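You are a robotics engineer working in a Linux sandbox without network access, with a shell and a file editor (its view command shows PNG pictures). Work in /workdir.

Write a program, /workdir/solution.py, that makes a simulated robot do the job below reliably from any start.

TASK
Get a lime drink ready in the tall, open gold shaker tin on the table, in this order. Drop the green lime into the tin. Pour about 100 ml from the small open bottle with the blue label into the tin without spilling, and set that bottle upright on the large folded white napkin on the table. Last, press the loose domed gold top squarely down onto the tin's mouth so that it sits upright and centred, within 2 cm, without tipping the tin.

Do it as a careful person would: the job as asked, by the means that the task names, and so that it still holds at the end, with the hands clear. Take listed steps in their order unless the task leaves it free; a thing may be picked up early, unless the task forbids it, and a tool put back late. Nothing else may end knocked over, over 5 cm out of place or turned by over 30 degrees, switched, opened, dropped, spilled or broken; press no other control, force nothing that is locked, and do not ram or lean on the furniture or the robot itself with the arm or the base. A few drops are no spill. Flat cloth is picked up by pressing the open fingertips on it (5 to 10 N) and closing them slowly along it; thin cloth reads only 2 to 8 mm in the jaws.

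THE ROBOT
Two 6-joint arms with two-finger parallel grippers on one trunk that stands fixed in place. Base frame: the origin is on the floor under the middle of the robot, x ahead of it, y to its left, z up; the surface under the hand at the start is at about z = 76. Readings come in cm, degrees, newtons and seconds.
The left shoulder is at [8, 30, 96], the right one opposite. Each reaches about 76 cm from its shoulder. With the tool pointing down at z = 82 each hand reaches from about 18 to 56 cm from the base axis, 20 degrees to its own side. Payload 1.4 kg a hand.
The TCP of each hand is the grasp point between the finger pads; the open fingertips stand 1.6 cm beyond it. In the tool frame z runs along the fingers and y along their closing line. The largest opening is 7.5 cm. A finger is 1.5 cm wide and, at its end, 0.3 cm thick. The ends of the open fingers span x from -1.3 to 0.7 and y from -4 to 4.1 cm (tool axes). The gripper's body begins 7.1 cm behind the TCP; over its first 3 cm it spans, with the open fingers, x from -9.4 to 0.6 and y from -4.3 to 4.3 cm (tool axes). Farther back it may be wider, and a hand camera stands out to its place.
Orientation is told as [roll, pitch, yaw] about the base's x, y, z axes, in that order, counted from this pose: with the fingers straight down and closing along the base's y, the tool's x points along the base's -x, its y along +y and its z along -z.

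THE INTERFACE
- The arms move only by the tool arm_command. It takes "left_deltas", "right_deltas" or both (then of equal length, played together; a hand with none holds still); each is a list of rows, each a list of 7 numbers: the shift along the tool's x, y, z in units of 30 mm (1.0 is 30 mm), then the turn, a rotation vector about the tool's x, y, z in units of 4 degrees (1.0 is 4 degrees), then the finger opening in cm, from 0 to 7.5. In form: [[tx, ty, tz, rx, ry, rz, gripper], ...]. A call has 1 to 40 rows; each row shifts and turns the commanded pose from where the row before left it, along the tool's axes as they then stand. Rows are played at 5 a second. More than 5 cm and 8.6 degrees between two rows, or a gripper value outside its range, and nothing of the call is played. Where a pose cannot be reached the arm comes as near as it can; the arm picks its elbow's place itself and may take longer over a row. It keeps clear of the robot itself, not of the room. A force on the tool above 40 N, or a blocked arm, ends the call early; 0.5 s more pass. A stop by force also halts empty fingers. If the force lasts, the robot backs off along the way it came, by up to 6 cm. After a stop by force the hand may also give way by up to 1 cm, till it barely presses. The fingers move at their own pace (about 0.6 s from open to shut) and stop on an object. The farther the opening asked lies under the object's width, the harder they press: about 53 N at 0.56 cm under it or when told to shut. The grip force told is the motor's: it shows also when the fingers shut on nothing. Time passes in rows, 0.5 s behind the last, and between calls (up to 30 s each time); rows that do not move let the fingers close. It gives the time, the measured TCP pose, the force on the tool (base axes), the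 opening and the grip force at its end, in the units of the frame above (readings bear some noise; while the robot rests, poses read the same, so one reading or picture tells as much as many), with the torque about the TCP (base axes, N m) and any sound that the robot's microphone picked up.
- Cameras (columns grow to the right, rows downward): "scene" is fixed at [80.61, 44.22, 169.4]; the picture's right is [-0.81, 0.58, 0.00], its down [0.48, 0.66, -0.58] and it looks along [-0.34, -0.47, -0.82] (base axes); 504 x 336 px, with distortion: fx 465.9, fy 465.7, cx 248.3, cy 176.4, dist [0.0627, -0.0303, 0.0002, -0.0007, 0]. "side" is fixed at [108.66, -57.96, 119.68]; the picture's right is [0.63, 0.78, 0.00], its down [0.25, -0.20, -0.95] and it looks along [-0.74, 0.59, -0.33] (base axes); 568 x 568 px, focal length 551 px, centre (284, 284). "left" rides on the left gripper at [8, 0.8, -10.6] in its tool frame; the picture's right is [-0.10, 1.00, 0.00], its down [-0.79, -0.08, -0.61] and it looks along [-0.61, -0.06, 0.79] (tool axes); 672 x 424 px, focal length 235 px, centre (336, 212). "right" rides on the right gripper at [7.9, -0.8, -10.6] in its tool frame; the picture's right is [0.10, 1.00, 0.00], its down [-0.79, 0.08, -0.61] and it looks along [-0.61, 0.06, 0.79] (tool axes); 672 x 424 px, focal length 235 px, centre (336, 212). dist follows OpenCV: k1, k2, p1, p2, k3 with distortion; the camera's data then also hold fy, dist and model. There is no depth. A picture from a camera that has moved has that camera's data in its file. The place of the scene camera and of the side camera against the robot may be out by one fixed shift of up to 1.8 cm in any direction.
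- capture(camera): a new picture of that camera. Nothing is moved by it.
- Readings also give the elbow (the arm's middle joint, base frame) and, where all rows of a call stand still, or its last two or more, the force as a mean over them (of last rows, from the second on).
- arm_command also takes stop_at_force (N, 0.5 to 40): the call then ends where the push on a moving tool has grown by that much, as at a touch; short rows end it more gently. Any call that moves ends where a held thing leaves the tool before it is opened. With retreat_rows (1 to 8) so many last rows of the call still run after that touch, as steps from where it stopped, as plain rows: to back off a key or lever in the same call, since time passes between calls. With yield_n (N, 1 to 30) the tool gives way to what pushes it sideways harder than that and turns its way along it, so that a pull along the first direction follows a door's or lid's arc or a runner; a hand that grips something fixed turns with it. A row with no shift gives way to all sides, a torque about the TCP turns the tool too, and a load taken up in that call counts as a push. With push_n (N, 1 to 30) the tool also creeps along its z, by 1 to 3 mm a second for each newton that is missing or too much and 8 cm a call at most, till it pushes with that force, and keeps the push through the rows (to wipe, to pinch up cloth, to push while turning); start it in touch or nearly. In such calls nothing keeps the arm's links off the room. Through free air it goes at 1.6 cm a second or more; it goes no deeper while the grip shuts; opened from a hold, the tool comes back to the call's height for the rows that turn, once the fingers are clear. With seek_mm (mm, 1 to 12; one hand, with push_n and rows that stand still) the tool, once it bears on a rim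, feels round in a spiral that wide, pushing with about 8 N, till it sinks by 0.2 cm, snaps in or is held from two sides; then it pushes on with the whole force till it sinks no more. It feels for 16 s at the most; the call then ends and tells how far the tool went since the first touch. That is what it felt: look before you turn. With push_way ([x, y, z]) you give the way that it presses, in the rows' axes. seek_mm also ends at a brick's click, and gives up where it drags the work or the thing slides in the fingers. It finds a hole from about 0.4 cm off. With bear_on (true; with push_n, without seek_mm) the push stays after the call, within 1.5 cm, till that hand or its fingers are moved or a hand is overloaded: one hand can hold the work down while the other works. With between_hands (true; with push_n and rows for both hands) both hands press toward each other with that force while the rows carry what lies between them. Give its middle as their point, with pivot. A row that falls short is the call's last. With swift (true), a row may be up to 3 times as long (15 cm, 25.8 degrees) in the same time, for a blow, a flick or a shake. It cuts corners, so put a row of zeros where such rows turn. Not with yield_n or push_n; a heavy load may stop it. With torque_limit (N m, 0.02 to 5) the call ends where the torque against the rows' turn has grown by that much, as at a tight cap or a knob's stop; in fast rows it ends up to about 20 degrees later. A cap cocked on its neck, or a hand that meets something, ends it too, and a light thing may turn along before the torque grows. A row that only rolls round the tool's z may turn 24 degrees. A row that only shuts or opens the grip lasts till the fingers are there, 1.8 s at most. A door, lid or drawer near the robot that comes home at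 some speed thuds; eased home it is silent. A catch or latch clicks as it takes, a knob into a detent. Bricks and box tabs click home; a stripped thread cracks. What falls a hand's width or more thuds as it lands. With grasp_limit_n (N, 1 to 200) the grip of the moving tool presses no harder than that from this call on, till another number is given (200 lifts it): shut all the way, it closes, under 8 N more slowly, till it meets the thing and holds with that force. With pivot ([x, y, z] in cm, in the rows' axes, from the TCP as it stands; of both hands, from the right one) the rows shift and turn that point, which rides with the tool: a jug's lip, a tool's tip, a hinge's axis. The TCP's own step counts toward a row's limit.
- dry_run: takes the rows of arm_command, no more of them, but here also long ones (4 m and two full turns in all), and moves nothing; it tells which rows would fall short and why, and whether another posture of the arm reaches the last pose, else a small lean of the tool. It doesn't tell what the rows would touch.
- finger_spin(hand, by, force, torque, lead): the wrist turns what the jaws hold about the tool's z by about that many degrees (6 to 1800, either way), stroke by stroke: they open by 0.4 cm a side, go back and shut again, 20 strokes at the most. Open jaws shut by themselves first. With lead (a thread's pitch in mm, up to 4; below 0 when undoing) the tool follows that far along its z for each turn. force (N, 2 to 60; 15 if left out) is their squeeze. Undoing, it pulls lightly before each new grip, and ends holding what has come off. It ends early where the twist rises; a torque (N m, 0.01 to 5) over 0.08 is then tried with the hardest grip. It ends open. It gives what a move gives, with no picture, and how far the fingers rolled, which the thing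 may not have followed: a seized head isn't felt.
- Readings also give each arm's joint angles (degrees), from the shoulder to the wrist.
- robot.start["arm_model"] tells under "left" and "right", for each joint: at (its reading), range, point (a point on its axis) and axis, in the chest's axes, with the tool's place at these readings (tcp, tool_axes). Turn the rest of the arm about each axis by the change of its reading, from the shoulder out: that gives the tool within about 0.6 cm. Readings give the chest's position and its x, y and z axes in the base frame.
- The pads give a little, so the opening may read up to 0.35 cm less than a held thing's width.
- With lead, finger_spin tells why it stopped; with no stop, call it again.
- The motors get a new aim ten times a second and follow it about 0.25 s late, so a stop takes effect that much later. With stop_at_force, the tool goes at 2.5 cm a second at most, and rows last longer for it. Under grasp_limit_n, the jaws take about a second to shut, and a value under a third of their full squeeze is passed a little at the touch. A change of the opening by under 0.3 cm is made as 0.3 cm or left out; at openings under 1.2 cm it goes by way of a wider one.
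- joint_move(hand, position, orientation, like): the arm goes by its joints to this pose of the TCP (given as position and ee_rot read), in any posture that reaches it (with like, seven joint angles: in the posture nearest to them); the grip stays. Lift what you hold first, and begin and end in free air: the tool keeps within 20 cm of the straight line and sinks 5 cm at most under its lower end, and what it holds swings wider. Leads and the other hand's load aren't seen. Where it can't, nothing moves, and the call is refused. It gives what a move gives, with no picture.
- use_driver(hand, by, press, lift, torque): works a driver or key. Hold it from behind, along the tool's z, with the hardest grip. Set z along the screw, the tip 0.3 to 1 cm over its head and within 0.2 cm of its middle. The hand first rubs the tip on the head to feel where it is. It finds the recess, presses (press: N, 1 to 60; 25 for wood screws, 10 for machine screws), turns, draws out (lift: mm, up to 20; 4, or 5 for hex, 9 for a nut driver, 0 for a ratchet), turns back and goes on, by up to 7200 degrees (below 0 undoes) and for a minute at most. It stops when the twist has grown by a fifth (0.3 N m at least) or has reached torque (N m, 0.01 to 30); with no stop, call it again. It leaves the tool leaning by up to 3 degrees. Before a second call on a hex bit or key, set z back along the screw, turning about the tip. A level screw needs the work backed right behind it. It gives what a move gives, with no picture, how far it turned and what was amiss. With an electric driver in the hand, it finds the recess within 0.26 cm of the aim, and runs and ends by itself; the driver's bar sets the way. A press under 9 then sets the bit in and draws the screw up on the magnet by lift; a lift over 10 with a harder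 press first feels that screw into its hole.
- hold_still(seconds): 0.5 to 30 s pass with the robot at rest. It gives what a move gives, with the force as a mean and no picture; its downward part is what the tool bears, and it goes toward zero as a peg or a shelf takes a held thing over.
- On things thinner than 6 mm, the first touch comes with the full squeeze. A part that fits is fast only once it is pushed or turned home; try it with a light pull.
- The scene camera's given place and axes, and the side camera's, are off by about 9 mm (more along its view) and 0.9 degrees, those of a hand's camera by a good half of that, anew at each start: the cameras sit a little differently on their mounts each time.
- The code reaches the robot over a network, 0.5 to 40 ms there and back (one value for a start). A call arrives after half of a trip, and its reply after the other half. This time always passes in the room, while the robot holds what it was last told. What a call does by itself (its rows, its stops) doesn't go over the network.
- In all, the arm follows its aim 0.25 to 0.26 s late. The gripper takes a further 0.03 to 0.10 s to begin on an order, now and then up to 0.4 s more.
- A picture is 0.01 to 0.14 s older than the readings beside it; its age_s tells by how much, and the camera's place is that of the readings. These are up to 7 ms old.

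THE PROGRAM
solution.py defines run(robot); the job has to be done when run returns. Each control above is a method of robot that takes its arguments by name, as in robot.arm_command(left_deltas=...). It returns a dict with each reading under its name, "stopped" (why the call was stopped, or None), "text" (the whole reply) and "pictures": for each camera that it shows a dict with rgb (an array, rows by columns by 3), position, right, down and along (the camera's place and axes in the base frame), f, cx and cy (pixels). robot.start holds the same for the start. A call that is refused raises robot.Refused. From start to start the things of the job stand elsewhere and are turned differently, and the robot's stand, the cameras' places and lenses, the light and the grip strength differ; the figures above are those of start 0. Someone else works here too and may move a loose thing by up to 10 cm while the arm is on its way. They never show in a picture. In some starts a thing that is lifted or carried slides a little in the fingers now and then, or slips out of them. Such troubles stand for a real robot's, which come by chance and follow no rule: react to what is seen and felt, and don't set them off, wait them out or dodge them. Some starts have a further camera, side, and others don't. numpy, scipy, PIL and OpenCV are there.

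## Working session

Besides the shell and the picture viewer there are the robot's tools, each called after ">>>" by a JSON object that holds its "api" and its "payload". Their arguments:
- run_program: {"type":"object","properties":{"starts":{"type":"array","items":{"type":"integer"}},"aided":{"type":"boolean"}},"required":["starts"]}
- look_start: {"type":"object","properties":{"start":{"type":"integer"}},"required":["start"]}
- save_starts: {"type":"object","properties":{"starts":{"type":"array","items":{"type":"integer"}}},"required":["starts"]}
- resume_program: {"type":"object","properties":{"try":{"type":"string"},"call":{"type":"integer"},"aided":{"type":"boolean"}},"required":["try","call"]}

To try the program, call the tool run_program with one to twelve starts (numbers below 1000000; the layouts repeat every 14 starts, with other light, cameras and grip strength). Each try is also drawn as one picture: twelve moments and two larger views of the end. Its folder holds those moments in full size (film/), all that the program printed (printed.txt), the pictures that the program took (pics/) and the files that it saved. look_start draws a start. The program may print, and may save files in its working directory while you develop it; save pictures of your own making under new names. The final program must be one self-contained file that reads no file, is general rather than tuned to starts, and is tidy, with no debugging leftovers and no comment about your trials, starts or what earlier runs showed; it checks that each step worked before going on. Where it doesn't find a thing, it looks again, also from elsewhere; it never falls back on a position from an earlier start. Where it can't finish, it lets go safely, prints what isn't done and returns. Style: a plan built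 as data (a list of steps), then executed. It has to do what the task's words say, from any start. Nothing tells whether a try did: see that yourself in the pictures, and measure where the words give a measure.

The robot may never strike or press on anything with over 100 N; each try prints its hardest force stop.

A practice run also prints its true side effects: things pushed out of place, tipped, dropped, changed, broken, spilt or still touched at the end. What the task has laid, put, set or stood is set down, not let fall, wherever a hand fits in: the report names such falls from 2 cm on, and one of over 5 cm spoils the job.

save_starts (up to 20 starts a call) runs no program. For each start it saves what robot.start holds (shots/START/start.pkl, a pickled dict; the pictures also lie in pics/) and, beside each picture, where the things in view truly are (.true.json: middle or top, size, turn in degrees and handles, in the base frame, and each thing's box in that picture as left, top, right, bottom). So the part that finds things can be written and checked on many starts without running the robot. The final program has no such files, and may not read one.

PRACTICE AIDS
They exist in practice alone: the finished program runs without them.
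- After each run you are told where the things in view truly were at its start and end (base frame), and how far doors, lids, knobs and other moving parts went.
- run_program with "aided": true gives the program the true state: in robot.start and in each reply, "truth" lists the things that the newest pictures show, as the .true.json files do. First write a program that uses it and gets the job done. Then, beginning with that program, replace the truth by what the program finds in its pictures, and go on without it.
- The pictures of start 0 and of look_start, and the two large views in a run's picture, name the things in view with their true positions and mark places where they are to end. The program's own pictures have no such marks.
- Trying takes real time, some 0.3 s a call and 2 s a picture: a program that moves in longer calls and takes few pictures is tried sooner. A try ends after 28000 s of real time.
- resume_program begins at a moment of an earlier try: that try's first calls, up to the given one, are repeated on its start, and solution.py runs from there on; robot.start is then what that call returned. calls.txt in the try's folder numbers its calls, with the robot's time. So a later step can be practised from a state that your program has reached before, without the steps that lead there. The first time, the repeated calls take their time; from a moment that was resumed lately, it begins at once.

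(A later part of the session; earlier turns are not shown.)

```bash
cd /workdir; cat src/g_skills.py
```

```text
# ---------------------------------------------------------------------------------------------- handling

@dataclass(frozen=True)
class Grasp:
    point: tuple            # on the thing
    dips: tuple             # how far below the horizon the fingers may point, the best first
    widths: tuple           # the least and greatest opening that mean that it is well gripped
    force: float
    weight: float           # N, roughly
    turns: tuple = ()       # for each dip, the fingers' heading against the thing's, unless any will do


GRASPS = {
    "lime": Grasp((0, 0, 2.5), (70, 80, 60, 50, 42), (3.8, 6.2), 18, 0.6),
    "bottle": Grasp((0, 0, 8.4), (20,), (4.7, 5.8), 200, 3.0),
    "top": Grasp((0, 0, 7.6), (60, 50, 40, 32, 25), (3.9, 4.9), 200, 0.7),
    "fallen top": Grasp((3.3, 0, 2.6), (110, 102, 94, 80, 70, 63, 80, 68, 55, 45, 38), (3.9, 4.9), 200, 0.7,
                        turns=(0,) * 6 + (180,) * 5),
}
LIFT = 10.0
# Where the right camera goes, what it looks at and how it is rolled; the left one mirrors it.
LOOKOUTS = [((30, -38, 110), (58, -8, 78), 30), ((24, -16, 108), (62, -12, 78), -30),
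            ((34, -18, 112), (66, -14, 78), 30), ((24, -40, 104), (44, -16, 78), 0),
            ((20, -12, 108), (42, -22, 78), 0), ((38, -42, 104), (58, -14, 78), 0)]
JUST_GRIPPED = (0.7, 1.2, 0.7, 0.3, 0.08, 0.3)
LOAD_DOUBT = np.r_[0.05, 0.1, 0.1, 0.25, 0.1, 0.1, np.zeros(12)]        # per newton that a hand takes up


def headings(arm, spot, most=80, step=10):
    """Headings from which a hand might come at a spot."""
    return heading(spot - arm.foot) + np.arange(-most, most + 1, step)


def carrying(place, spot, azimuth):
    """The tool pose that has a held thing upright on a spot, with the fingers pointing along a heading."""
    inverse = np.linalg.inv(place)
    return pose(turned(Z * (azimuth + 90 - heading(inverse[:3, 1]))), spot) @ inverse


def ways_out(tool):
    """Directions in which open fingers can leave what they are round, or come to it: backward and upward."""
    dip = heading([tool[:3, 2] @ level(heading(tool[:3, 1]) - 90), -tool[2, 2]])
    return [-tool[:3, :3] @ turned(Y * angle) @ Z for angle in (-13, 65 - dip)]


class Hands:
    """Finding, taking and setting down things."""

    def __init__(self, robot):
        self.rig = Rig(robot)
        self.scene = Scene(self.rig)
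        self.arms, self.things = list(self.rig.arms.values()), self.rig.things
        self.wanted = ["tin", "top", "lime", "bottle", "napkin"]        # the things that should be in sight
        self.sightings = Counter()          # how many pictures have shown each
        self.view = None                    # the last picture
        self.taken_from = {}                # for each arm: where its load stood, and its joint values over there
        self.front = np.inf                 # the least x at which a thing has been seen to stand

    def spot(self, kind):
        return self.things[kind].pose()[:3, 3].copy()

    def known(self, kind):
        return kind in self.things and not self.things[kind].lost

    def standing(self, kind):
        return self.known(kind) and not self.things[kind].holder

    def nearest(self, kind):
        """The arms, the one nearer to a thing first."""
        return sorted(self.arms, key=lambda arm: np.linalg.norm(self.spot(kind) - arm.foot))

    def look(self, arm):
        self.view, seen = self.scene.look(arm, self.wanted)
        self.sightings.update(seen)
        return seen

    def parked(self):
        return all(np.abs(arm.target - arm.home).max() < 1 for arm in self.arms)

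    def park(self, arm):
        if not arm.held:
            self.rig.travel(arm, arm.home)
            if np.abs(arm.joints - arm.target).max() > 1.3:
                self.rig.restate(arm)

    def unfold(self):
        """Straight up from the start pose, for nothing is known yet of what stands near."""
        for arm in self.arms:
            self.rig.glide(arm, shifted(arm.tool(), Z * max(100 - arm.tool()[2, 3], 0)), pace=4)
            self.rig.follow(arm, joint_line(arm.target, arm.home))

    def survey(self, kinds, least=0, enough=all):
        """Look over the table from one place after another, and at least so many, till enough things are found."""
        for number, lookout in enumerate([None] + LOOKOUTS):
            for arm in [arm for arm in self.arms if not arm.held]:
                if number >= least and enough(map(self.known, kinds)):
                    return
                joints = arm.home
                if lookout:
                    eye, spot = np.array(lookout[:2]) * [1, arm.inward, 1]
                    joints = arm.solve(arm.looking(eye, spot, lookout[2] * arm.inward))
                self.park(self.rig.other(arm))
                if self.rig.route(arm, joints) is not None:
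                    self.rig.travel(arm, joints)
                    self.look(arm)
                    self.park(arm)
        if not enough(map(self.known, kinds)):
            raise Trouble(f"the {' and the '.join(kind for kind in kinds if not self.known(kind))} cannot be found")

    def viewpoints(self, arm, kind, elevations=(40, 30, 50), distance=27.0, azimuth=None):
        """Joint values from which an arm's camera sees a thing freely, the best first."""
        height = SHAPES[kind].height
        middle = moved(self.things[kind].pose(), Z * height / 2)
        azimuth = (heading(middle - arm.foot) if azimuth is None else azimuth) + 20 * np.sin(2.2 * self.rig.setbacks)
        other = self.rig.other(arm)
        in_the_way, radii = arm_balls(other, other.joints, bare=other.held is self.things[kind])
        tools, costs = [], []
        for course, (rank, elevation), more in itertools.product(headings(arm, middle, 70), enumerate(elevations), (0, 6, 12)):
            eye = middle - aimed(course, elevation)[:, 2] * (distance + more)
            marks = middle + np.outer((-1, 1, 0, 0), np.cross(Z, level(course)) * 3) + np.outer((0, 0, -0.4, 0.5), Z * height)
            sights = np.linspace(eye, marks, 16)
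            blocked = (self.rig.gap(sights, (kind, "table")) < 0) | (
                np.linalg.norm(sights[:, :, None] - in_the_way, axis=-1) < radii).any(-1)
            tools.append([arm.looking(eye, middle)])
            costs.append(1.5 * blocked.any(0).sum() + 0.3 * rank + 0.1 * more
                         + 0.03 * abs((course - azimuth + 180) % 360 - 180))
        scores = self.rig.rate(arm, tools, room=3) - costs
        return [arm.solve(tools[k][0]) for k in np.argsort(-scores) if np.isfinite(scores[k])]

    def inspect(self, arm, kind, **how):
        """Go and look at a thing, if need be from a second place; tells whether it was seen."""
        tried = []
        for joints in self.viewpoints(arm, kind, **how)[:25]:
            if len(tried) < 2 and all(np.abs(joints - other).max() > 25 for other in tried):
                if self.rig.route(arm, joints) is not None:
                    tried.append(joints)
                    self.rig.travel(arm, joints)
                    if kind in self.look(arm):
                        return True
        return False

    def locate(self, kind, arm, **how):
        """Make sure where a thing is now, if possible with this arm's camera."""
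        self.survey([kind])
        self.park(self.rig.other(arm))
        if not self.inspect(arm, kind, **how) and kind not in self.look(self.rig.other(arm)):
            self.things[kind].lost = True
            self.survey([kind])

    def confirm(self, kind, arm, expected, must_see=True):
        """Raise unless a thing that an arm is coming to is still where it was expected.

        Once that has failed for want of a view time and again, it is enough that it is not seen elsewhere.
        """
        watcher = self.rig.other(arm)
        seen = kind in self.look(arm) + self.look(watcher)
        if not seen:
            seen = self.inspect(watcher, kind)
            self.park(watcher)
        if np.linalg.norm(self.spot(kind) - expected) > 1.2:
            raise Trouble(f"the {kind} is no longer where it was")
        if must_see and not seen and self.rig.setbacks < 3:
            raise Trouble(f"the {kind} cannot be seen")

    def grasp_pose(self, kind, turn):
        return pose(turn, moved(self.things[kind].place, GRASPS[kind].point))

    def grasp_turns(self, arm, kind, rank):
        """The tool axes with which a thing might be gripped at one of its dips."""
        grasp = GRASPS[kind]
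        if not grasp.turns:
            return [aimed(azimuth, grasp.dips[rank]) for azimuth in headings(arm, self.spot(kind), 100, 5)]
        axis = (self.things[kind].place @ LYING)[:3, 2]
        return [turned(axis * lean) @ aimed(heading(axis) + grasp.turns[rank] + skew, grasp.dips[rank])
                for skew in (0, -8, 8) for lean in (0, -13, 13)]

    def choose_grasp(self, kind, onward):
        """The arm, tool axes and way out for a grasp; onward rates what the arm could then do with the thing."""
        options, place = [], self.things[kind].place
        for arm, rank in itertools.product(self.arms, range(len(GRASPS[kind].dips))):
            grasps = [self.grasp_pose(kind, turn) for turn in self.grasp_turns(arm, kind, rank)]
            choices = [(grasp, way, 0.3 * number) for grasp in grasps for number, way in enumerate(ways_out(grasp))]
            series = [[shifted(grasp, way * distance) for distance in (8, 6, 4, 2, 0)]
                      + [shifted(grasp, Z * height) for height in (3, 6, LIFT)] for grasp, way, _ in choices]
            scores = self.rig.rate(arm, series, (kind, "table", "arm"), FULL_OPENING) - 0.15 * rank
            scores -= [cost + 3 * abs(grasp[2, 1]) + bool(SHAPES[kind].twist) * (grasp[:3, 1] @ place[:3, 0]) ** 2
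                       for grasp, _, cost in choices]
            if np.isfinite(scores.max()):
                grasp, way, _ = choices[scores.argmax()]
                ease = max(onward(arm, np.linalg.inv(grasp) @ place), -30)
                options.append((scores.max() + ease, arm, grasp[:3, :3], way))
        if not options:
            raise Trouble(f"the {kind} cannot be gripped where it stands")
        return max(options, key=lambda option: option[0])[1:]

    def reach_for(self, kind, onward):
        """Bring the open fingers round a thing in short moves, looking after each; gives the arm."""
        self.survey([kind])
        looked = []
        while True:
            arm, turn, way = self.choose_grasp(kind, onward)
            if arm in looked:
                break
            self.locate(kind, arm, azimuth=heading(turn[:, 1]) - 90)
            looked.append(arm)
        DEBUG.say("grasp", kind, arm.hand, round(heading(turn[:, 1]) - 90), round(np.degrees(np.arcsin(-turn[2, 2]))), way)  #DBG
        self.park(self.rig.other(arm))
        expected = self.spot(kind)

        def short_of_it(distance):
            return shifted(self.grasp_pose(kind, turn), way * distance)

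        distances = [12, 8, 4.5, 2, 0]
        if not np.isfinite(self.rig.rate(arm, [[short_of_it(12), short_of_it(10)]], ("table",))[0]):
            distances.remove(12)
        self.rig.travel(arm, arm.solve(short_of_it(distances[0])))
        for distance in distances:
            self.rig.glide(arm, short_of_it(distance))
            if distance == 0:
                self.rig.settle(arm)
            self.scene.loosen(kind, [0, 0, 0, 0.1, 0.1, 0])
            self.confirm(kind, arm, expected)
            if not np.isfinite(self.rig.rate(arm, [line(arm.tool(), short_of_it(0))], (kind, "table"), room=0)[0]):
                raise Trouble(f"something is in the way to the {kind}")
        return arm

    def grip(self, arm, kind):
        grasp = GRASPS[kind]
        self.rig.set_grip(arm, 0.0, grasp.force)
        if not grasp.widths[0] < arm.opening < grasp.widths[1]:
            self.things[kind].lost = True
            raise Trouble(f"the fingers did not close on the {kind}")

    def count_as_held(self, arm, kind, place):
        """Note what an arm holds, and how: the pads centre it and set its axis square to their closing line."""
        grasp = GRASPS[kind]
        middle, axis = moved(place, grasp.point), place[:3, 2]
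        DEBUG.say("gripped", kind, arm.opening, "off centre", middle, "square", np.degrees(axis[1]).round(2))  #DBG
        place = nudge(np.r_[np.degrees(np.cross(axis, -Y * axis[1])), -Y * middle[1]], middle) @ place
        self.scene.put(kind, place, arm, np.add(JUST_GRIPPED, [0, 0, SHAPES[kind].twist, 0, 0, 0]))
        arm.width, arm.slipped = arm.opening, False
        arm.load, arm.load_point = -Z * grasp.weight, moved(place, Z * 0.4 * SHAPES[kind].height)

    def hold(self, kind, onward):
        """The arm that holds a thing, which is picked up if need be."""
        if kind in self.things and self.things[kind].holder:
            return self.things[kind].holder
        arm = self.reach_for(kind, onward)
        self.taken_from[arm] = self.spot(kind), arm.solve(shifted(arm.tool(), Z * LIFT))
        self.grip(arm, kind)
        self.count_as_held(arm, kind, np.linalg.inv(arm.tool()) @ self.things[kind].place)
        self.scene.loosen(arm.hand, LOAD_DOUBT * GRASPS[kind].weight)
        self.rig.glide(arm, shifted(arm.tool(arm.target), Z * LIFT), pace=0.4)
        self.look(arm)
        return arm

    def best_placing(self, arm, place, spots, ignore=()):
        """The ease, spot and heading with which an arm can best put down what it holds so; early spots are better."""
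        options = [(number, azimuth, way) for number, spot in enumerate(spots)
                   for azimuth in headings(arm, spot, 70, 5) for way in (0, 1)]
        tools = [carrying(place, spots[number], azimuth) for number, azimuth, _ in options]
        series = [[shifted(tool, Z * height) for height in (6, 3, 0)]
                  + [shifted(tool, ways_out(tool)[way] * distance) for distance in (2, 4, 8)]
                  for tool, (_, _, way) in zip(tools, options)]
        scores = self.rig.rate(arm, series, ignore + ("load", "arm"), FULL_OPENING)
        scores -= [0.4 * number + 0.3 * way for number, _, way in options]
        number, azimuth, _ = options[scores.argmax()]
        return scores.max(), spots[number], azimuth

    def open_hand(self, arm):
        if arm.grip < FULL_OPENING:
            self.rig.set_grip(arm, min(arm.opening + 0.6, FULL_OPENING))
            self.rig.set_grip(arm, FULL_OPENING)

    def withdraw(self, arm):
        """Open the fingers and draw them back from what they are round."""
        self.open_hand(arm)
        tool = arm.tool(arm.target)
        near = tuple(kind for kind in self.things if np.linalg.norm((tool[:3, 3] - self.spot(kind))[:2]) < 6.5
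                     and tool[2, 3] < self.spot(kind)[2] + SHAPES[kind].height + 3)
        if near:
            series = [[shifted(tool, way * distance * share) for share in (0.25, 0.5, 1)]
                      for distance in (8, 4) for way in ways_out(tool) + [Z]]
            scores = self.rig.rate(arm, series, near + ("table",), room=0) - [0, 0.3, 1, 5, 5, 5]
            if np.isfinite(scores.max()):
                self.rig.glide(arm, series[scores.argmax()][-1])

    def let_go(self, arm, height):
        """Hand the weight over to what the thing stands on, which is so high, and open the fingers."""
        kind = arm.held.kind
        arm.load = np.zeros(3)
        self.rig.relax(arm)
        DEBUG.say("let go", kind, self.spot(kind), round(lean_of(arm.held.pose()), 1), DEBUG.truth(self, kind))  #DBG
        standing = pose(turned(Z * heading(arm.held.pose()[:3, 0])), (*self.spot(kind)[:2], height))
        self.scene.put(kind, standing, doubt=(0.3, 0.3, 0.3 + 2 * SHAPES[kind].twist, 0.6, 0.6, 0.2))
        self.scene.loosen(arm.hand, LOAD_DOUBT * GRASPS[kind].weight)
        self.open_hand(arm)

    def set_down(self, arm, spot, azimuth, check=lambda: None):
        """Stand what an arm holds upright on a spot; check is called on the way down."""
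        def above(height):
            return carrying(arm.held.place, spot + Z * height, azimuth)

        self.rig.travel(arm, arm.solve(above(6)))
        check()
        self.rig.glide(arm, above(2))
        self.rig.settle(arm, 0.25)
        check()
        self.rig.glide(arm, above(0.5), pace=0.4)
        self.rig.lower(arm, 3)
        self.let_go(arm, spot[2])
        self.withdraw(arm)

    def free_spots(self, *first):
        """Those of these spots that are free, and then roomy ones that are sure to be on the table."""
        def room(spot):
            return min(np.linalg.norm((spot - thing.place[:3, 3])[:2]) - 6 * (kind == "napkin")
                       for kind, thing in self.things.items() if not thing.holder)

        grid = np.array(list(itertools.product(self.front + np.arange(3, 16, 3), range(-24, 25, 4), [TABLE_Z])))
        spots = [*first, *sorted(grid, key=lambda spot: 0.25 * abs(spot[1]) - min(room(spot), 17))]
        return [spot for spot in spots if room(spot) > 9]

    def put_aside(self, arm, *first):
        """Stand what an arm holds on a free spot, if possible on one of these."""
        self.park(self.rig.other(arm))
        ease, spot, azimuth = self.best_placing(arm, arm.held.place, self.free_spots(*first)[:10])
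        if not np.isfinite(ease):
            raise Trouble(f"there is no room to put the {arm.held.kind} down")
        self.set_down(arm, spot, azimuth)

    def need_reach(self, arm, ease, goal):
        """Where an arm cannot take what it holds to its goal, put it down to be gripped anew."""
        if not np.isfinite(ease):
            self.put_aside(arm)
            raise Trouble(f"the {goal} is out of the {arm.hand} arm's reach")

    def abandon(self, arm):
        """Put a thing back where it came from, by feel, unless it has fallen; it must then be looked for."""
        thing, (spot, above) = arm.held, self.taken_from[arm]
        with suppress(Trouble):
            self.rig.wait(1)
            if arm.opening > 1.5:
                if np.linalg.norm((self.spot(thing.kind) - spot)[:2]) > 2:
                    lowest = Z * (GRASPS[thing.kind].point[2] - SHAPES[thing.kind].height)
                    thing.place = thing.place @ pose(place=lowest)
                    self.rig.travel(arm, above)
                self.rig.lower(arm, (arm.tool() - arm.tool(above))[2, 3] + LIFT + 2)
        self.let_go(arm, TABLE_Z)
        self.things[thing.kind].lost = True

    def stand_by(self, arm):
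        """Hold a thing over where it came from, or every other time higher and straight ahead, to free the view."""
        joints = self.taken_from[arm][1]
        if self.rig.setbacks % 2:
            joints = arm.solve(shifted(arm.tool(np.r_[0, joints[1:]]), Z * 6))
        self.rig.travel(arm, joints)

    def recover(self):
        """Deal with what has slipped, and bring the hands back out of the way."""
        for arm in self.arms * 2:
            with suppress(Trouble):
                if arm.held and arm.slipped:
                    self.abandon(arm)
                if arm.held:
                    self.stand_by(arm)
                elif self.things:
                    self.withdraw(arm)
                    self.park(arm)

    def give_up(self):
        """Put back whatever is held, and bring the hands clear."""
        for arm in self.arms:
            with suppress(Trouble):
                if arm.held:
                    self.put_aside(arm, self.taken_from[arm][0])
            with suppress(Trouble):
                if arm.held:
                    self.abandon(arm)
        self.recover()
```

```bash
cd /workdir; cat src/h_job.py src/e_soda.py
```

```text
# ---------------------------------------------------------------------------------------------- the job

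PORTION = 100.0             # ml
NAPKIN_THICKNESS = 0.5
RIM = SHAPES["tin"].height
PLUG, PLUG_RADIUS = 0.9, 4.0        # of the part of the top that goes into the tin
SLANT = 8                   # at which it is put in
PRESS = 8.0                 # N
MOUTH = Z * SHAPES["bottle"].height
DRY_TILT = 56               # not even a full bottle runs at this tilt


@dataclass(frozen=True)
class Stance:
    """How the bottle is held to pour."""
    azimuth: float          # the fingers' heading while it is upright
    course: float           # the heading toward which it is tilted
    height: float           # of its lip over the tin's rim

    def tool(self, place, tin, tilt):
        """The tool pose that has the bottle's lip over the tin at a tilt; the less the tilt, the farther off."""
        ahead, away = level(self.course), np.clip((62 - tilt) / 62, 0, 1)
        lip = tin + Z * (RIM + self.height + 7 * away) - ahead * (1.0 + 9 * away ** 2)
        return pose(turned(np.cross(Z, ahead) * tilt), lip) @ carrying(place, -MOUTH - 1.1 * ahead, self.azimuth)


class Bartender(Hands):
    """The steps of the job: for each, what is done, how the outcome is looked at, and when it counts as done."""

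    def __init__(self, robot):
        super().__init__(robot)
        self.surfaces = []          # what the pictures show of the soda's level before the pour
        self.full = None            # ml in the bottle before the pour
        self.poured = 0.0
        self.shortfall = 0.0        # by how many ml a first pour was seen to fall short
        self.thudded = self.pressed = False

    def find_things(self):
        self.survey(self.wanted, least=3)
        self.front = min(self.spot(kind)[0] for kind in self.wanted)

    def things_found(self):
        return np.isfinite(self.front)

    def find_tin(self, arm):
        """Where the tin is now, as seen by the hand that is free."""
        self.locate("tin", self.rig.other(arm))
        self.park(self.rig.other(arm))
        return self.spot("tin")

    # The lime

    def lime_over_tin(self, place, turn, height):
        middle = moved(place, Z * SHAPES["lime"].height / 2)
        return pose(turn, self.spot("tin") + Z * (RIM + 2.2 + height) - turn @ middle)

    def choose_drop(self, arm, place):
        """The ease and the tool's axes with which an arm best holds the lime over the tin's mouth."""
        turns = [aimed(azimuth, dip) for dip in (65, 55, 45, 35, 25) for azimuth in headings(arm, self.spot("tin"), 60)]
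        series = [[self.lime_over_tin(place, turn, height) for height in (6, 0.8)] for turn in turns]
        scores = self.rig.rate(arm, series, ("load", "arm", "lime"), 6.5) - 0.5 * np.array(turns)[:, 2, 2]
        return scores.max(), turns[scores.argmax()]

    def drop_lime(self):
        arm = self.hold("lime", lambda arm, place: self.choose_drop(arm, place)[0])
        tin = self.find_tin(arm)
        ease, turn = self.choose_drop(arm, arm.held.place)
        self.need_reach(arm, ease, "tin")
        self.rig.travel(arm, arm.solve(self.lime_over_tin(arm.held.place, turn, 6)))
        self.confirm("tin", arm, tin)
        self.rig.glide(arm, self.lime_over_tin(arm.held.place, turn, 0))
        self.rig.settle(arm, 0.25)
        self.confirm("tin", arm, tin)
        thuds = self.rig.thuds
        self.scene.forget("lime")
        self.rig.set_grip(arm, min(arm.opening + 1.8, FULL_OPENING))
        self.rig.glide(arm, shifted(arm.tool(arm.target), Z * 6))
        self.thudded = self.rig.thuds > thuds
        self.rig.set_grip(arm, FULL_OPENING)
        self.park(arm)

    def look_for_lime(self):
        """The lime was heard to land and must not be on the table; if it was not heard, look harder."""
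        with suppress(Trouble):
            for arm in self.arms:
                self.look(arm)
            if not self.thudded:
                self.survey(["lime"])
        if self.lime_in_tin():
            self.wanted.remove("lime")

    def lime_in_tin(self):
        return "lime" not in self.things

    # The soda

    def read_level(self):
        self.survey(["bottle"])
        for arm, side in itertools.product(self.nearest("bottle"), (-35, 0, 35)):
            if len(self.surfaces) < 3 * (self.rig.setbacks + 1):
                self.park(self.rig.other(arm))
                if self.inspect(arm, "bottle", azimuth=heading(self.spot("bottle") - arm.foot) + side):
                    self.surfaces.append(surface_evidence(self.view, self.things["bottle"].place))
        if not self.surfaces:
            self.things["bottle"].lost = True
            raise Trouble("the bottle cannot be seen")
        self.full = amount_shown(np.mean(self.surfaces, 0), 5.5, 11.6, 0.45 - 0.1 * self.rig.setbacks)
        DEBUG.say("LEVEL", self.full, np.mean(self.surfaces, 0)[HEIGHTS > 5.5].max(), [(amount_shown(s, 5.5, 11.6, -9).round(), s[HEIGHTS > 5.5].max().round(2)) for s in self.surfaces])  #DBG

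    def level_known(self):
        return self.full is not None

    def choose_stance(self, arm, place):
        """The ease and the stance with which an arm pours best.

        Rolling square to the fingers is preferred: the bottle can then slide in them without a change of its tilt.
        """
        tin = self.spot("tin")
        options = list(itertools.product(headings(arm, tin, 60), (90, -90, 78, -78), (6, 7, 8)))
        stances = [Stance(azimuth, azimuth + across, height) for azimuth, across, height in options]
        series = [[stance.tool(place, tin, tilt) for tilt in (0, 20, 40, 60, 78, 96)] for stance in stances]
        scores = self.rig.rate(arm, series, ("load", "arm", "bottle"), 5.4)
        scores -= [0.2 * (90 - abs(across)) + 1.1 * (height - 6) for _, across, height in options]
        return scores.max(), stances[scores.argmax()]

    def choose_napkin_spot(self, arm, place):
        middle = self.spot("napkin") + Z * NAPKIN_THICKNESS
        spots = [middle - level(heading(middle - arm.foot)) * short for short in (1.5, 2.5, 3.5, 4.5)]
        return self.best_placing(arm, place, spots, ("bottle",))

    def hold_bottle(self):
        def onward(arm, place):
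            placing = self.choose_napkin_spot(arm, place)[0]
            return placing if self.portion_poured() else self.choose_stance(arm, place)[0] + max(placing, -10)

        return self.hold("bottle", onward)

    def pour(self):
        arm = self.hold_bottle()
        tin = self.find_tin(arm)
        ease, stance = self.choose_stance(arm, arm.held.place)
        self.need_reach(arm, ease, "tin")
        DEBUG.say("stance", stance, heading(tin - arm.foot))  #DBG

        def tilt_to(tilt, pace):
            tilts = np.linspace(lean_of(arm.tool(arm.target) @ arm.held.place), tilt, 40)
            self.rig.follow(arm, arm.solve(np.array([stance.tool(arm.held.place, tin, k) for k in tilts])), pace)

        self.rig.travel(arm, arm.solve(stance.tool(arm.held.place, tin, 0)))
        self.confirm("tin", arm, tin)
        try:
            tilt_to(DRY_TILT, pace=3)
            self.rig.settle(arm, 0.25)
            self.confirm("tin", arm, tin)
            tin, goal = self.spot("tin"), tilt_keeping(self.full - PORTION - self.shortfall)
            told = goal - 3
            for _ in range(8):      # the last degrees go by what the arm reads
                tilt_to(told, pace=0.55)
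                self.rig.wait(2)
                DEBUG.say("  tilt", round(told, 2), round(lean_of(arm.held.pose()), 2))  #DBG
                missing = goal - lean_of(arm.held.pose())
                if missing < 0.35:
                    break
                told += min(0.1 + 0.45 * missing, 2)
            self.rig.wait(3)
            self.poured = self.full - kept_at(lean_of(arm.held.pose())) - self.shortfall
            DEBUG.say("TILT", tilt_keeping(self.full - PORTION), lean_of(arm.held.pose()), self.poured, DEBUG.truth(self, "bottle"))  #DBG
        finally:
            tilt_to(0, pace=3)

    def look_at_rest(self):
        """Read what is left in the bottle against two backgrounds; where the label hides it, go by the tilt."""
        arm, evidence = self.things["bottle"].holder, []
        if not arm:
            return
        for rise in (0, 2.5):
            with suppress(Trouble):
                self.rig.travel(arm, arm.solve(shifted(arm.tool(arm.target), Z * rise)))
            self.rig.wait(1)
            self.look(arm)
            evidence.append(waterline_evidence(self.view, arm.held.pose()))
        oddness = np.abs(VOLUMES - (self.full - self.poured)) / 80
        left = amount_shown(np.min(evidence, 0) - oddness, LABEL[0] + 0.3, LABEL[1] - 1.1, 0.4)
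        DEBUG.say("REST", self.poured, left and self.full - left, (np.min(evidence, 0) - oddness)[(HEIGHTS > 2.6) & (HEIGHTS < 6.3)].max())  #DBG
        if left is not None and not self.shortfall:
            expected, self.poured = self.poured, self.full - left
            if not self.portion_poured():
                self.shortfall = 0.7 * (expected - self.poured)
        print(f"About {self.poured:.0f} of {self.full:.0f} ml have been poured.")

    def portion_poured(self):
        return self.poured > 0.84 * PORTION

    def stand_bottle(self):
        arm = self.hold_bottle()
        watcher, napkin = self.rig.other(arm), self.spot("napkin")
        self.park(watcher)
        ease, spot, azimuth = self.choose_napkin_spot(arm, arm.held.place)
        self.need_reach(arm, ease, "napkin")
        self.set_down(arm, spot, azimuth, lambda: self.confirm("napkin", arm, napkin, must_see=False))

    def look_at_bottle(self):
        arm = self.nearest("napkin")[0]
        self.locate("bottle", arm)
        if "napkin" not in self.look(arm):
            self.locate("napkin", arm)

    def bottle_on_napkin(self):
        offset = moved(np.linalg.inv(self.things["napkin"].place), self.spot("bottle"))
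        return self.standing("bottle") and np.abs(offset[:2]).max() < 5.6

    # The top

    def seat(self):
        return self.spot("tin") + Z * (RIM - PLUG)

    def find_top(self):
        """A top that has got lost may stand or lie; the shape that more pictures bear out counts."""
        self.wanted = [kind for kind in self.wanted if kind not in TOPS] + list(TOPS)
        self.sightings.clear()
        self.survey(TOPS, least=3, enough=any)
        wrong = min(TOPS, key=lambda kind: self.sightings[kind])
        DEBUG.say("find top", self.sightings)  #DBG
        self.wanted.remove(wrong)
        self.scene.forget(wrong)

    def take_fallen_top(self):
        """Pick the top up by its cap so that it can be turned upright, or else lay it down so that it can be."""
        def onward(arm, place):
            return self.best_placing(arm, place @ LYING, [self.seat()], TOPS)[0]

        arm = self.hold("fallen top", onward)
        place, grasp = arm.held.place, GRASPS["fallen top"]
        if not np.isfinite(onward(arm, place)):
            options = list(itertools.product(self.free_spots(), range(0, 360, 15)))
            regrip = place @ pose(aimed(0, grasp.dips[1]), grasp.point)
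            series = [[shifted(tool, Z * height) for tool in (laying, laying @ regrip) for height in (0, 8)]
                      for laying in (carrying(place, *option) for option in options)]
            self.set_down(arm, *options[self.rig.rate(arm, series, ("load", "arm", "table"), FULL_OPENING).argmax()])
            raise Trouble("the top lay the wrong way round")
        self.scene.forget("fallen top")
        self.wanted[self.wanted.index("fallen top")] = "top"
        self.count_as_held(arm, "top", place @ LYING)

    def hooking(self, place, azimuth, side, inside, height):
        """The tool pose that has the top aslant, its lowest edge so far inside the tin's wall and over its rim."""
        low = side * level(azimuth)
        edge = self.spot("tin") + Z * (RIM + height) + low * (PLUG_RADIUS - inside)
        return pose(turned(np.cross(Z, low) * SLANT), edge) @ carrying(place, -low * PLUG_RADIUS, azimuth)

    def hook_top(self):
        """Put the top in and leave the open fingers round it; gives the arm.

        It fits too closely to go in square, so one edge goes in first, up to the wall, and the rest follows.
        """
        arm = self.hold("top", lambda arm, place: self.best_placing(arm, place, [self.seat()], ("top",))[0])
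        tin, place = self.find_tin(arm), arm.held.place
        ease, _, azimuth = self.best_placing(arm, place, [self.seat()])
        self.need_reach(arm, ease, "tin")
        side = max((-1, 1), key=lambda side: self.rig.rate(
            arm, [[self.hooking(place, azimuth, side, 0, height) for height in (3, 0)]], ("load",))[0] - 0.2 * side)
        self.rig.travel(arm, arm.solve(carrying(place, self.seat() + Z * 6, azimuth)))
        self.confirm("tin", arm, tin)
        self.inspect(self.rig.other(arm), "top", elevations=(20, 10), distance=32)
        for inside, height in ((0.5, 2.8), (0.5, 1.0), (0.5, -0.5), (-0.15, -0.5)):
            self.rig.glide(arm, self.hooking(arm.held.place, azimuth, side, inside, height), 1.5 if height > 0 else 0.3)
            self.rig.settle(arm, 0.12)
            if height > 0:
                self.confirm("tin", arm, tin)
            DEBUG.say("top over tin", side, self.spot("top") - self.seat(), lean_of(arm.held.pose()), DEBUG.truth(self, "top"), DEBUG.truth(self, "tin"))  #DBG
        self.scene.loosen("tin", (0, 0, 0, 0.1, 0.1, 0))
        upright = carrying(arm.held.place, self.seat(), azimuth)
        self.scene.put("top", pose(place=self.seat()), doubt=(3, 3, 0.3, 0.3, 0.3, 0.3))
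        self.open_hand(arm)
        self.rig.relax(arm)
        self.rig.glide(arm, upright, pace=0.5)
        self.rig.settle(arm)
        return arm

    def press_top(self):
        self.pressed = False
        if not self.known("top") and not any(arm.held for arm in self.arms):
            self.find_top()
        if "fallen top" in self.things:
            self.take_fallen_top()
        arm = self.reach_for("top", lambda arm, place: 0) if self.top_seated() else self.hook_top()
        self.confirm("top", arm, self.seat())
        DEBUG.say("top loose", self.spot("top") - self.seat(), lean_of(self.things["top"].place), DEBUG.truth(self, "top"))  #DBG
        if not self.top_seated():
            raise Trouble("the top has caught on the rim")
        self.grip(arm, "top")
        self.rig.press(arm, self.seat(), PRESS)
        DEBUG.say("top pressed", DEBUG.truth(self, "top"), DEBUG.truth(self, "tin"))  #DBG
        self.pressed = True
        self.scene.loosen("top", (3, 3, 0, 0.3, 0.3, 0.3))
        self.withdraw(arm)

    def look_at_top(self):
        seen = False
        for arm in self.nearest("tin"):
            self.park(self.rig.other(arm))
            seen |= self.inspect(arm, "top", elevations=(15, 25, 35))
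        if not seen:
            self.things["top"].lost = True
        DEBUG.say("SEATED", self.spot("top") - self.seat(), lean_of(self.things["top"].place), DEBUG.truth(self, "top"), DEBUG.truth(self, "tin"))  #DBG

    def top_seated(self):
        return (self.standing("top") and lean_of(self.things["top"].place) < 4
                and (np.abs(self.spot("top") - self.seat()) < (0.8, 0.8, 0.6)).all())

    def top_on(self):
        return self.pressed and self.top_seated()

    def clear_hands(self):
        for arm in self.arms:
            self.park(arm)


@dataclass(frozen=True)
class Step:
    goal: str
    act: Callable
    done: Callable
    look: Callable = None


TRIES = 6
PLAN = [
    Step("raise the hands", Bartender.unfold, Bartender.parked),
    Step("find the things", Bartender.find_things, Bartender.things_found),
    Step("drop the lime into the tin", Bartender.drop_lime, Bartender.lime_in_tin, Bartender.look_for_lime),
    Step("read the soda's level", Bartender.read_level, Bartender.level_known),
    Step("pour 100 ml into the tin", Bartender.pour, Bartender.portion_poured, Bartender.look_at_rest),
    Step("stand the bottle on the napkin", Bartender.stand_bottle, Bartender.bottle_on_napkin, Bartender.look_at_bottle),
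    Step("press the top onto the tin", Bartender.press_top, Bartender.top_on, Bartender.look_at_top),
    Step("bring the hands clear", Bartender.clear_hands, Bartender.parked),
]


def carry_out(step, job):
    """Try a step till it is seen to have worked; tells whether it has."""
    for setbacks in range(TRIES):
        job.rig.setbacks = setbacks
        try:
            if not step.done(job):
                step.act(job)
            if step.look:
                step.look(job)
            if step.done(job):
                return True
            raise Trouble("it did not work out")
        except Trouble as trouble:
            print(f"Could not yet {step.goal}: {trouble}.")
            DEBUG.say("TROUBLE", step.goal, trouble)  #DBG
            job.recover()
    return False


def run(robot):
    job = Bartender(robot)
    DEBUG.begin(job)  #DBG
    for number, step in enumerate(PLAN):
        if not carry_out(step, job):
            job.give_up()
            print("Not done:", "; ".join(left.goal for left in PLAN[number:]) + ".")
            DEBUG.end()  #DBG
            return
    print("The drink is ready.")
    DEBUG.end()  #DBG
# ---------------------------------------------------------------------------------------------- the soda

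SLICE = 0.05
HEIGHTS = np.arange(0.8, SHAPES["bottle"].height, SLICE)
BORE = np.interp(HEIGHTS, (9.4, 10.0, 10.7, 12.8, 13.1), (2.55, 2.43, 2.15, 1.25, 1.0))      # the bottle's inner radius
VOLUMES = np.cumsum(np.pi * BORE ** 2) * SLICE                                             # ml up to each height
HEAD = 0.3              # how far the soda stands above the lip when it has stopped running


def kept_at(tilt):
    """The ml that stay in the bottle at a tilt."""
    sine, cosine = np.sin(np.radians(tilt)), np.cos(np.radians(tilt))
    chord = np.clip((BORE[-1] - ((SHAPES["bottle"].height - HEIGHTS) * cosine + HEAD) / sine) / BORE, -1, 1)
    return (BORE ** 2 * (np.arccos(chord) - chord * np.sqrt(1 - chord ** 2))).sum() * SLICE


def tilt_keeping(amount):
    tilts = np.arange(100.0, 60.0, -0.5)
    return np.interp(amount, [kept_at(tilt) for tilt in tilts], tilts)


def rings_seen(view, place, angles):
    """Points (height by angle from the near side) inside the bottle's wall, their pixels and outward normals."""
    seen = np.linalg.inv(view.camera) @ place
    around = np.radians(heading(np.linalg.inv(seen)[:3, 3]) + angles)
    points = np.stack([np.outer(BORE, np.cos(around)), np.outer(BORE, np.sin(around)), np.outer(HEIGHTS, around * 0 + 1)], -1)
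    pixels = view.pixels(moved(seen, points))
    normals = unit(np.gradient(pixels, axis=1)[..., ::-1] * [1, -1])
    normals *= np.sign((normals * (pixels - pixels.mean(1, keepdims=True))).sum(-1, keepdims=True))
    return view.shows(moved(seen, points)), pixels, normals


def surface_evidence(view, place):
    """For each height: how much a picture from above shows the soda's surface there, as a greenish disc."""
    angles = np.arange(0, 360, 7.5)
    shown, pixels, normals = rings_seen(view, place, angles)
    weights = shown * np.cos(np.radians(angles)) ** 2
    inside, outside = (sample(view.cue["soda"], pixels + reach * normals) for reach in (-1.7, 1.7))
    evidence = view.line_evidence(pixels, normals) + 1.5 * np.clip((inside - outside) / 0.07, -1, 1)
    return (evidence * weights).sum(1) / (weights.sum(1) + 4) - 0.3 * np.exp(-((HEIGHTS - LABEL[1]) / 0.3) ** 2)


def waterline_evidence(view, place):
    """For each height: how much a close picture from the side shows a level line there, beside the label."""
    _, pixels, normals = rings_seen(view, place, np.arange(-60, 61, 4))
    under_edge = np.abs(HEIGHTS - LABEL[1] + 0.35) < 0.16
    bare = sample(view.cue["label"], pixels[under_edge]).mean(0) < 0.15
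    return view.line_evidence(pixels, normals) @ bare / (bare.sum() + 2)


def amount_shown(evidence, lowest, highest, least):
    """The ml at the best level between two heights; None if there is too little evidence for any."""
    evidence = np.where((HEIGHTS > lowest) & (HEIGHTS < highest), evidence, -1)
    return VOLUMES[evidence.argmax()] if evidence.max() > least else None
```

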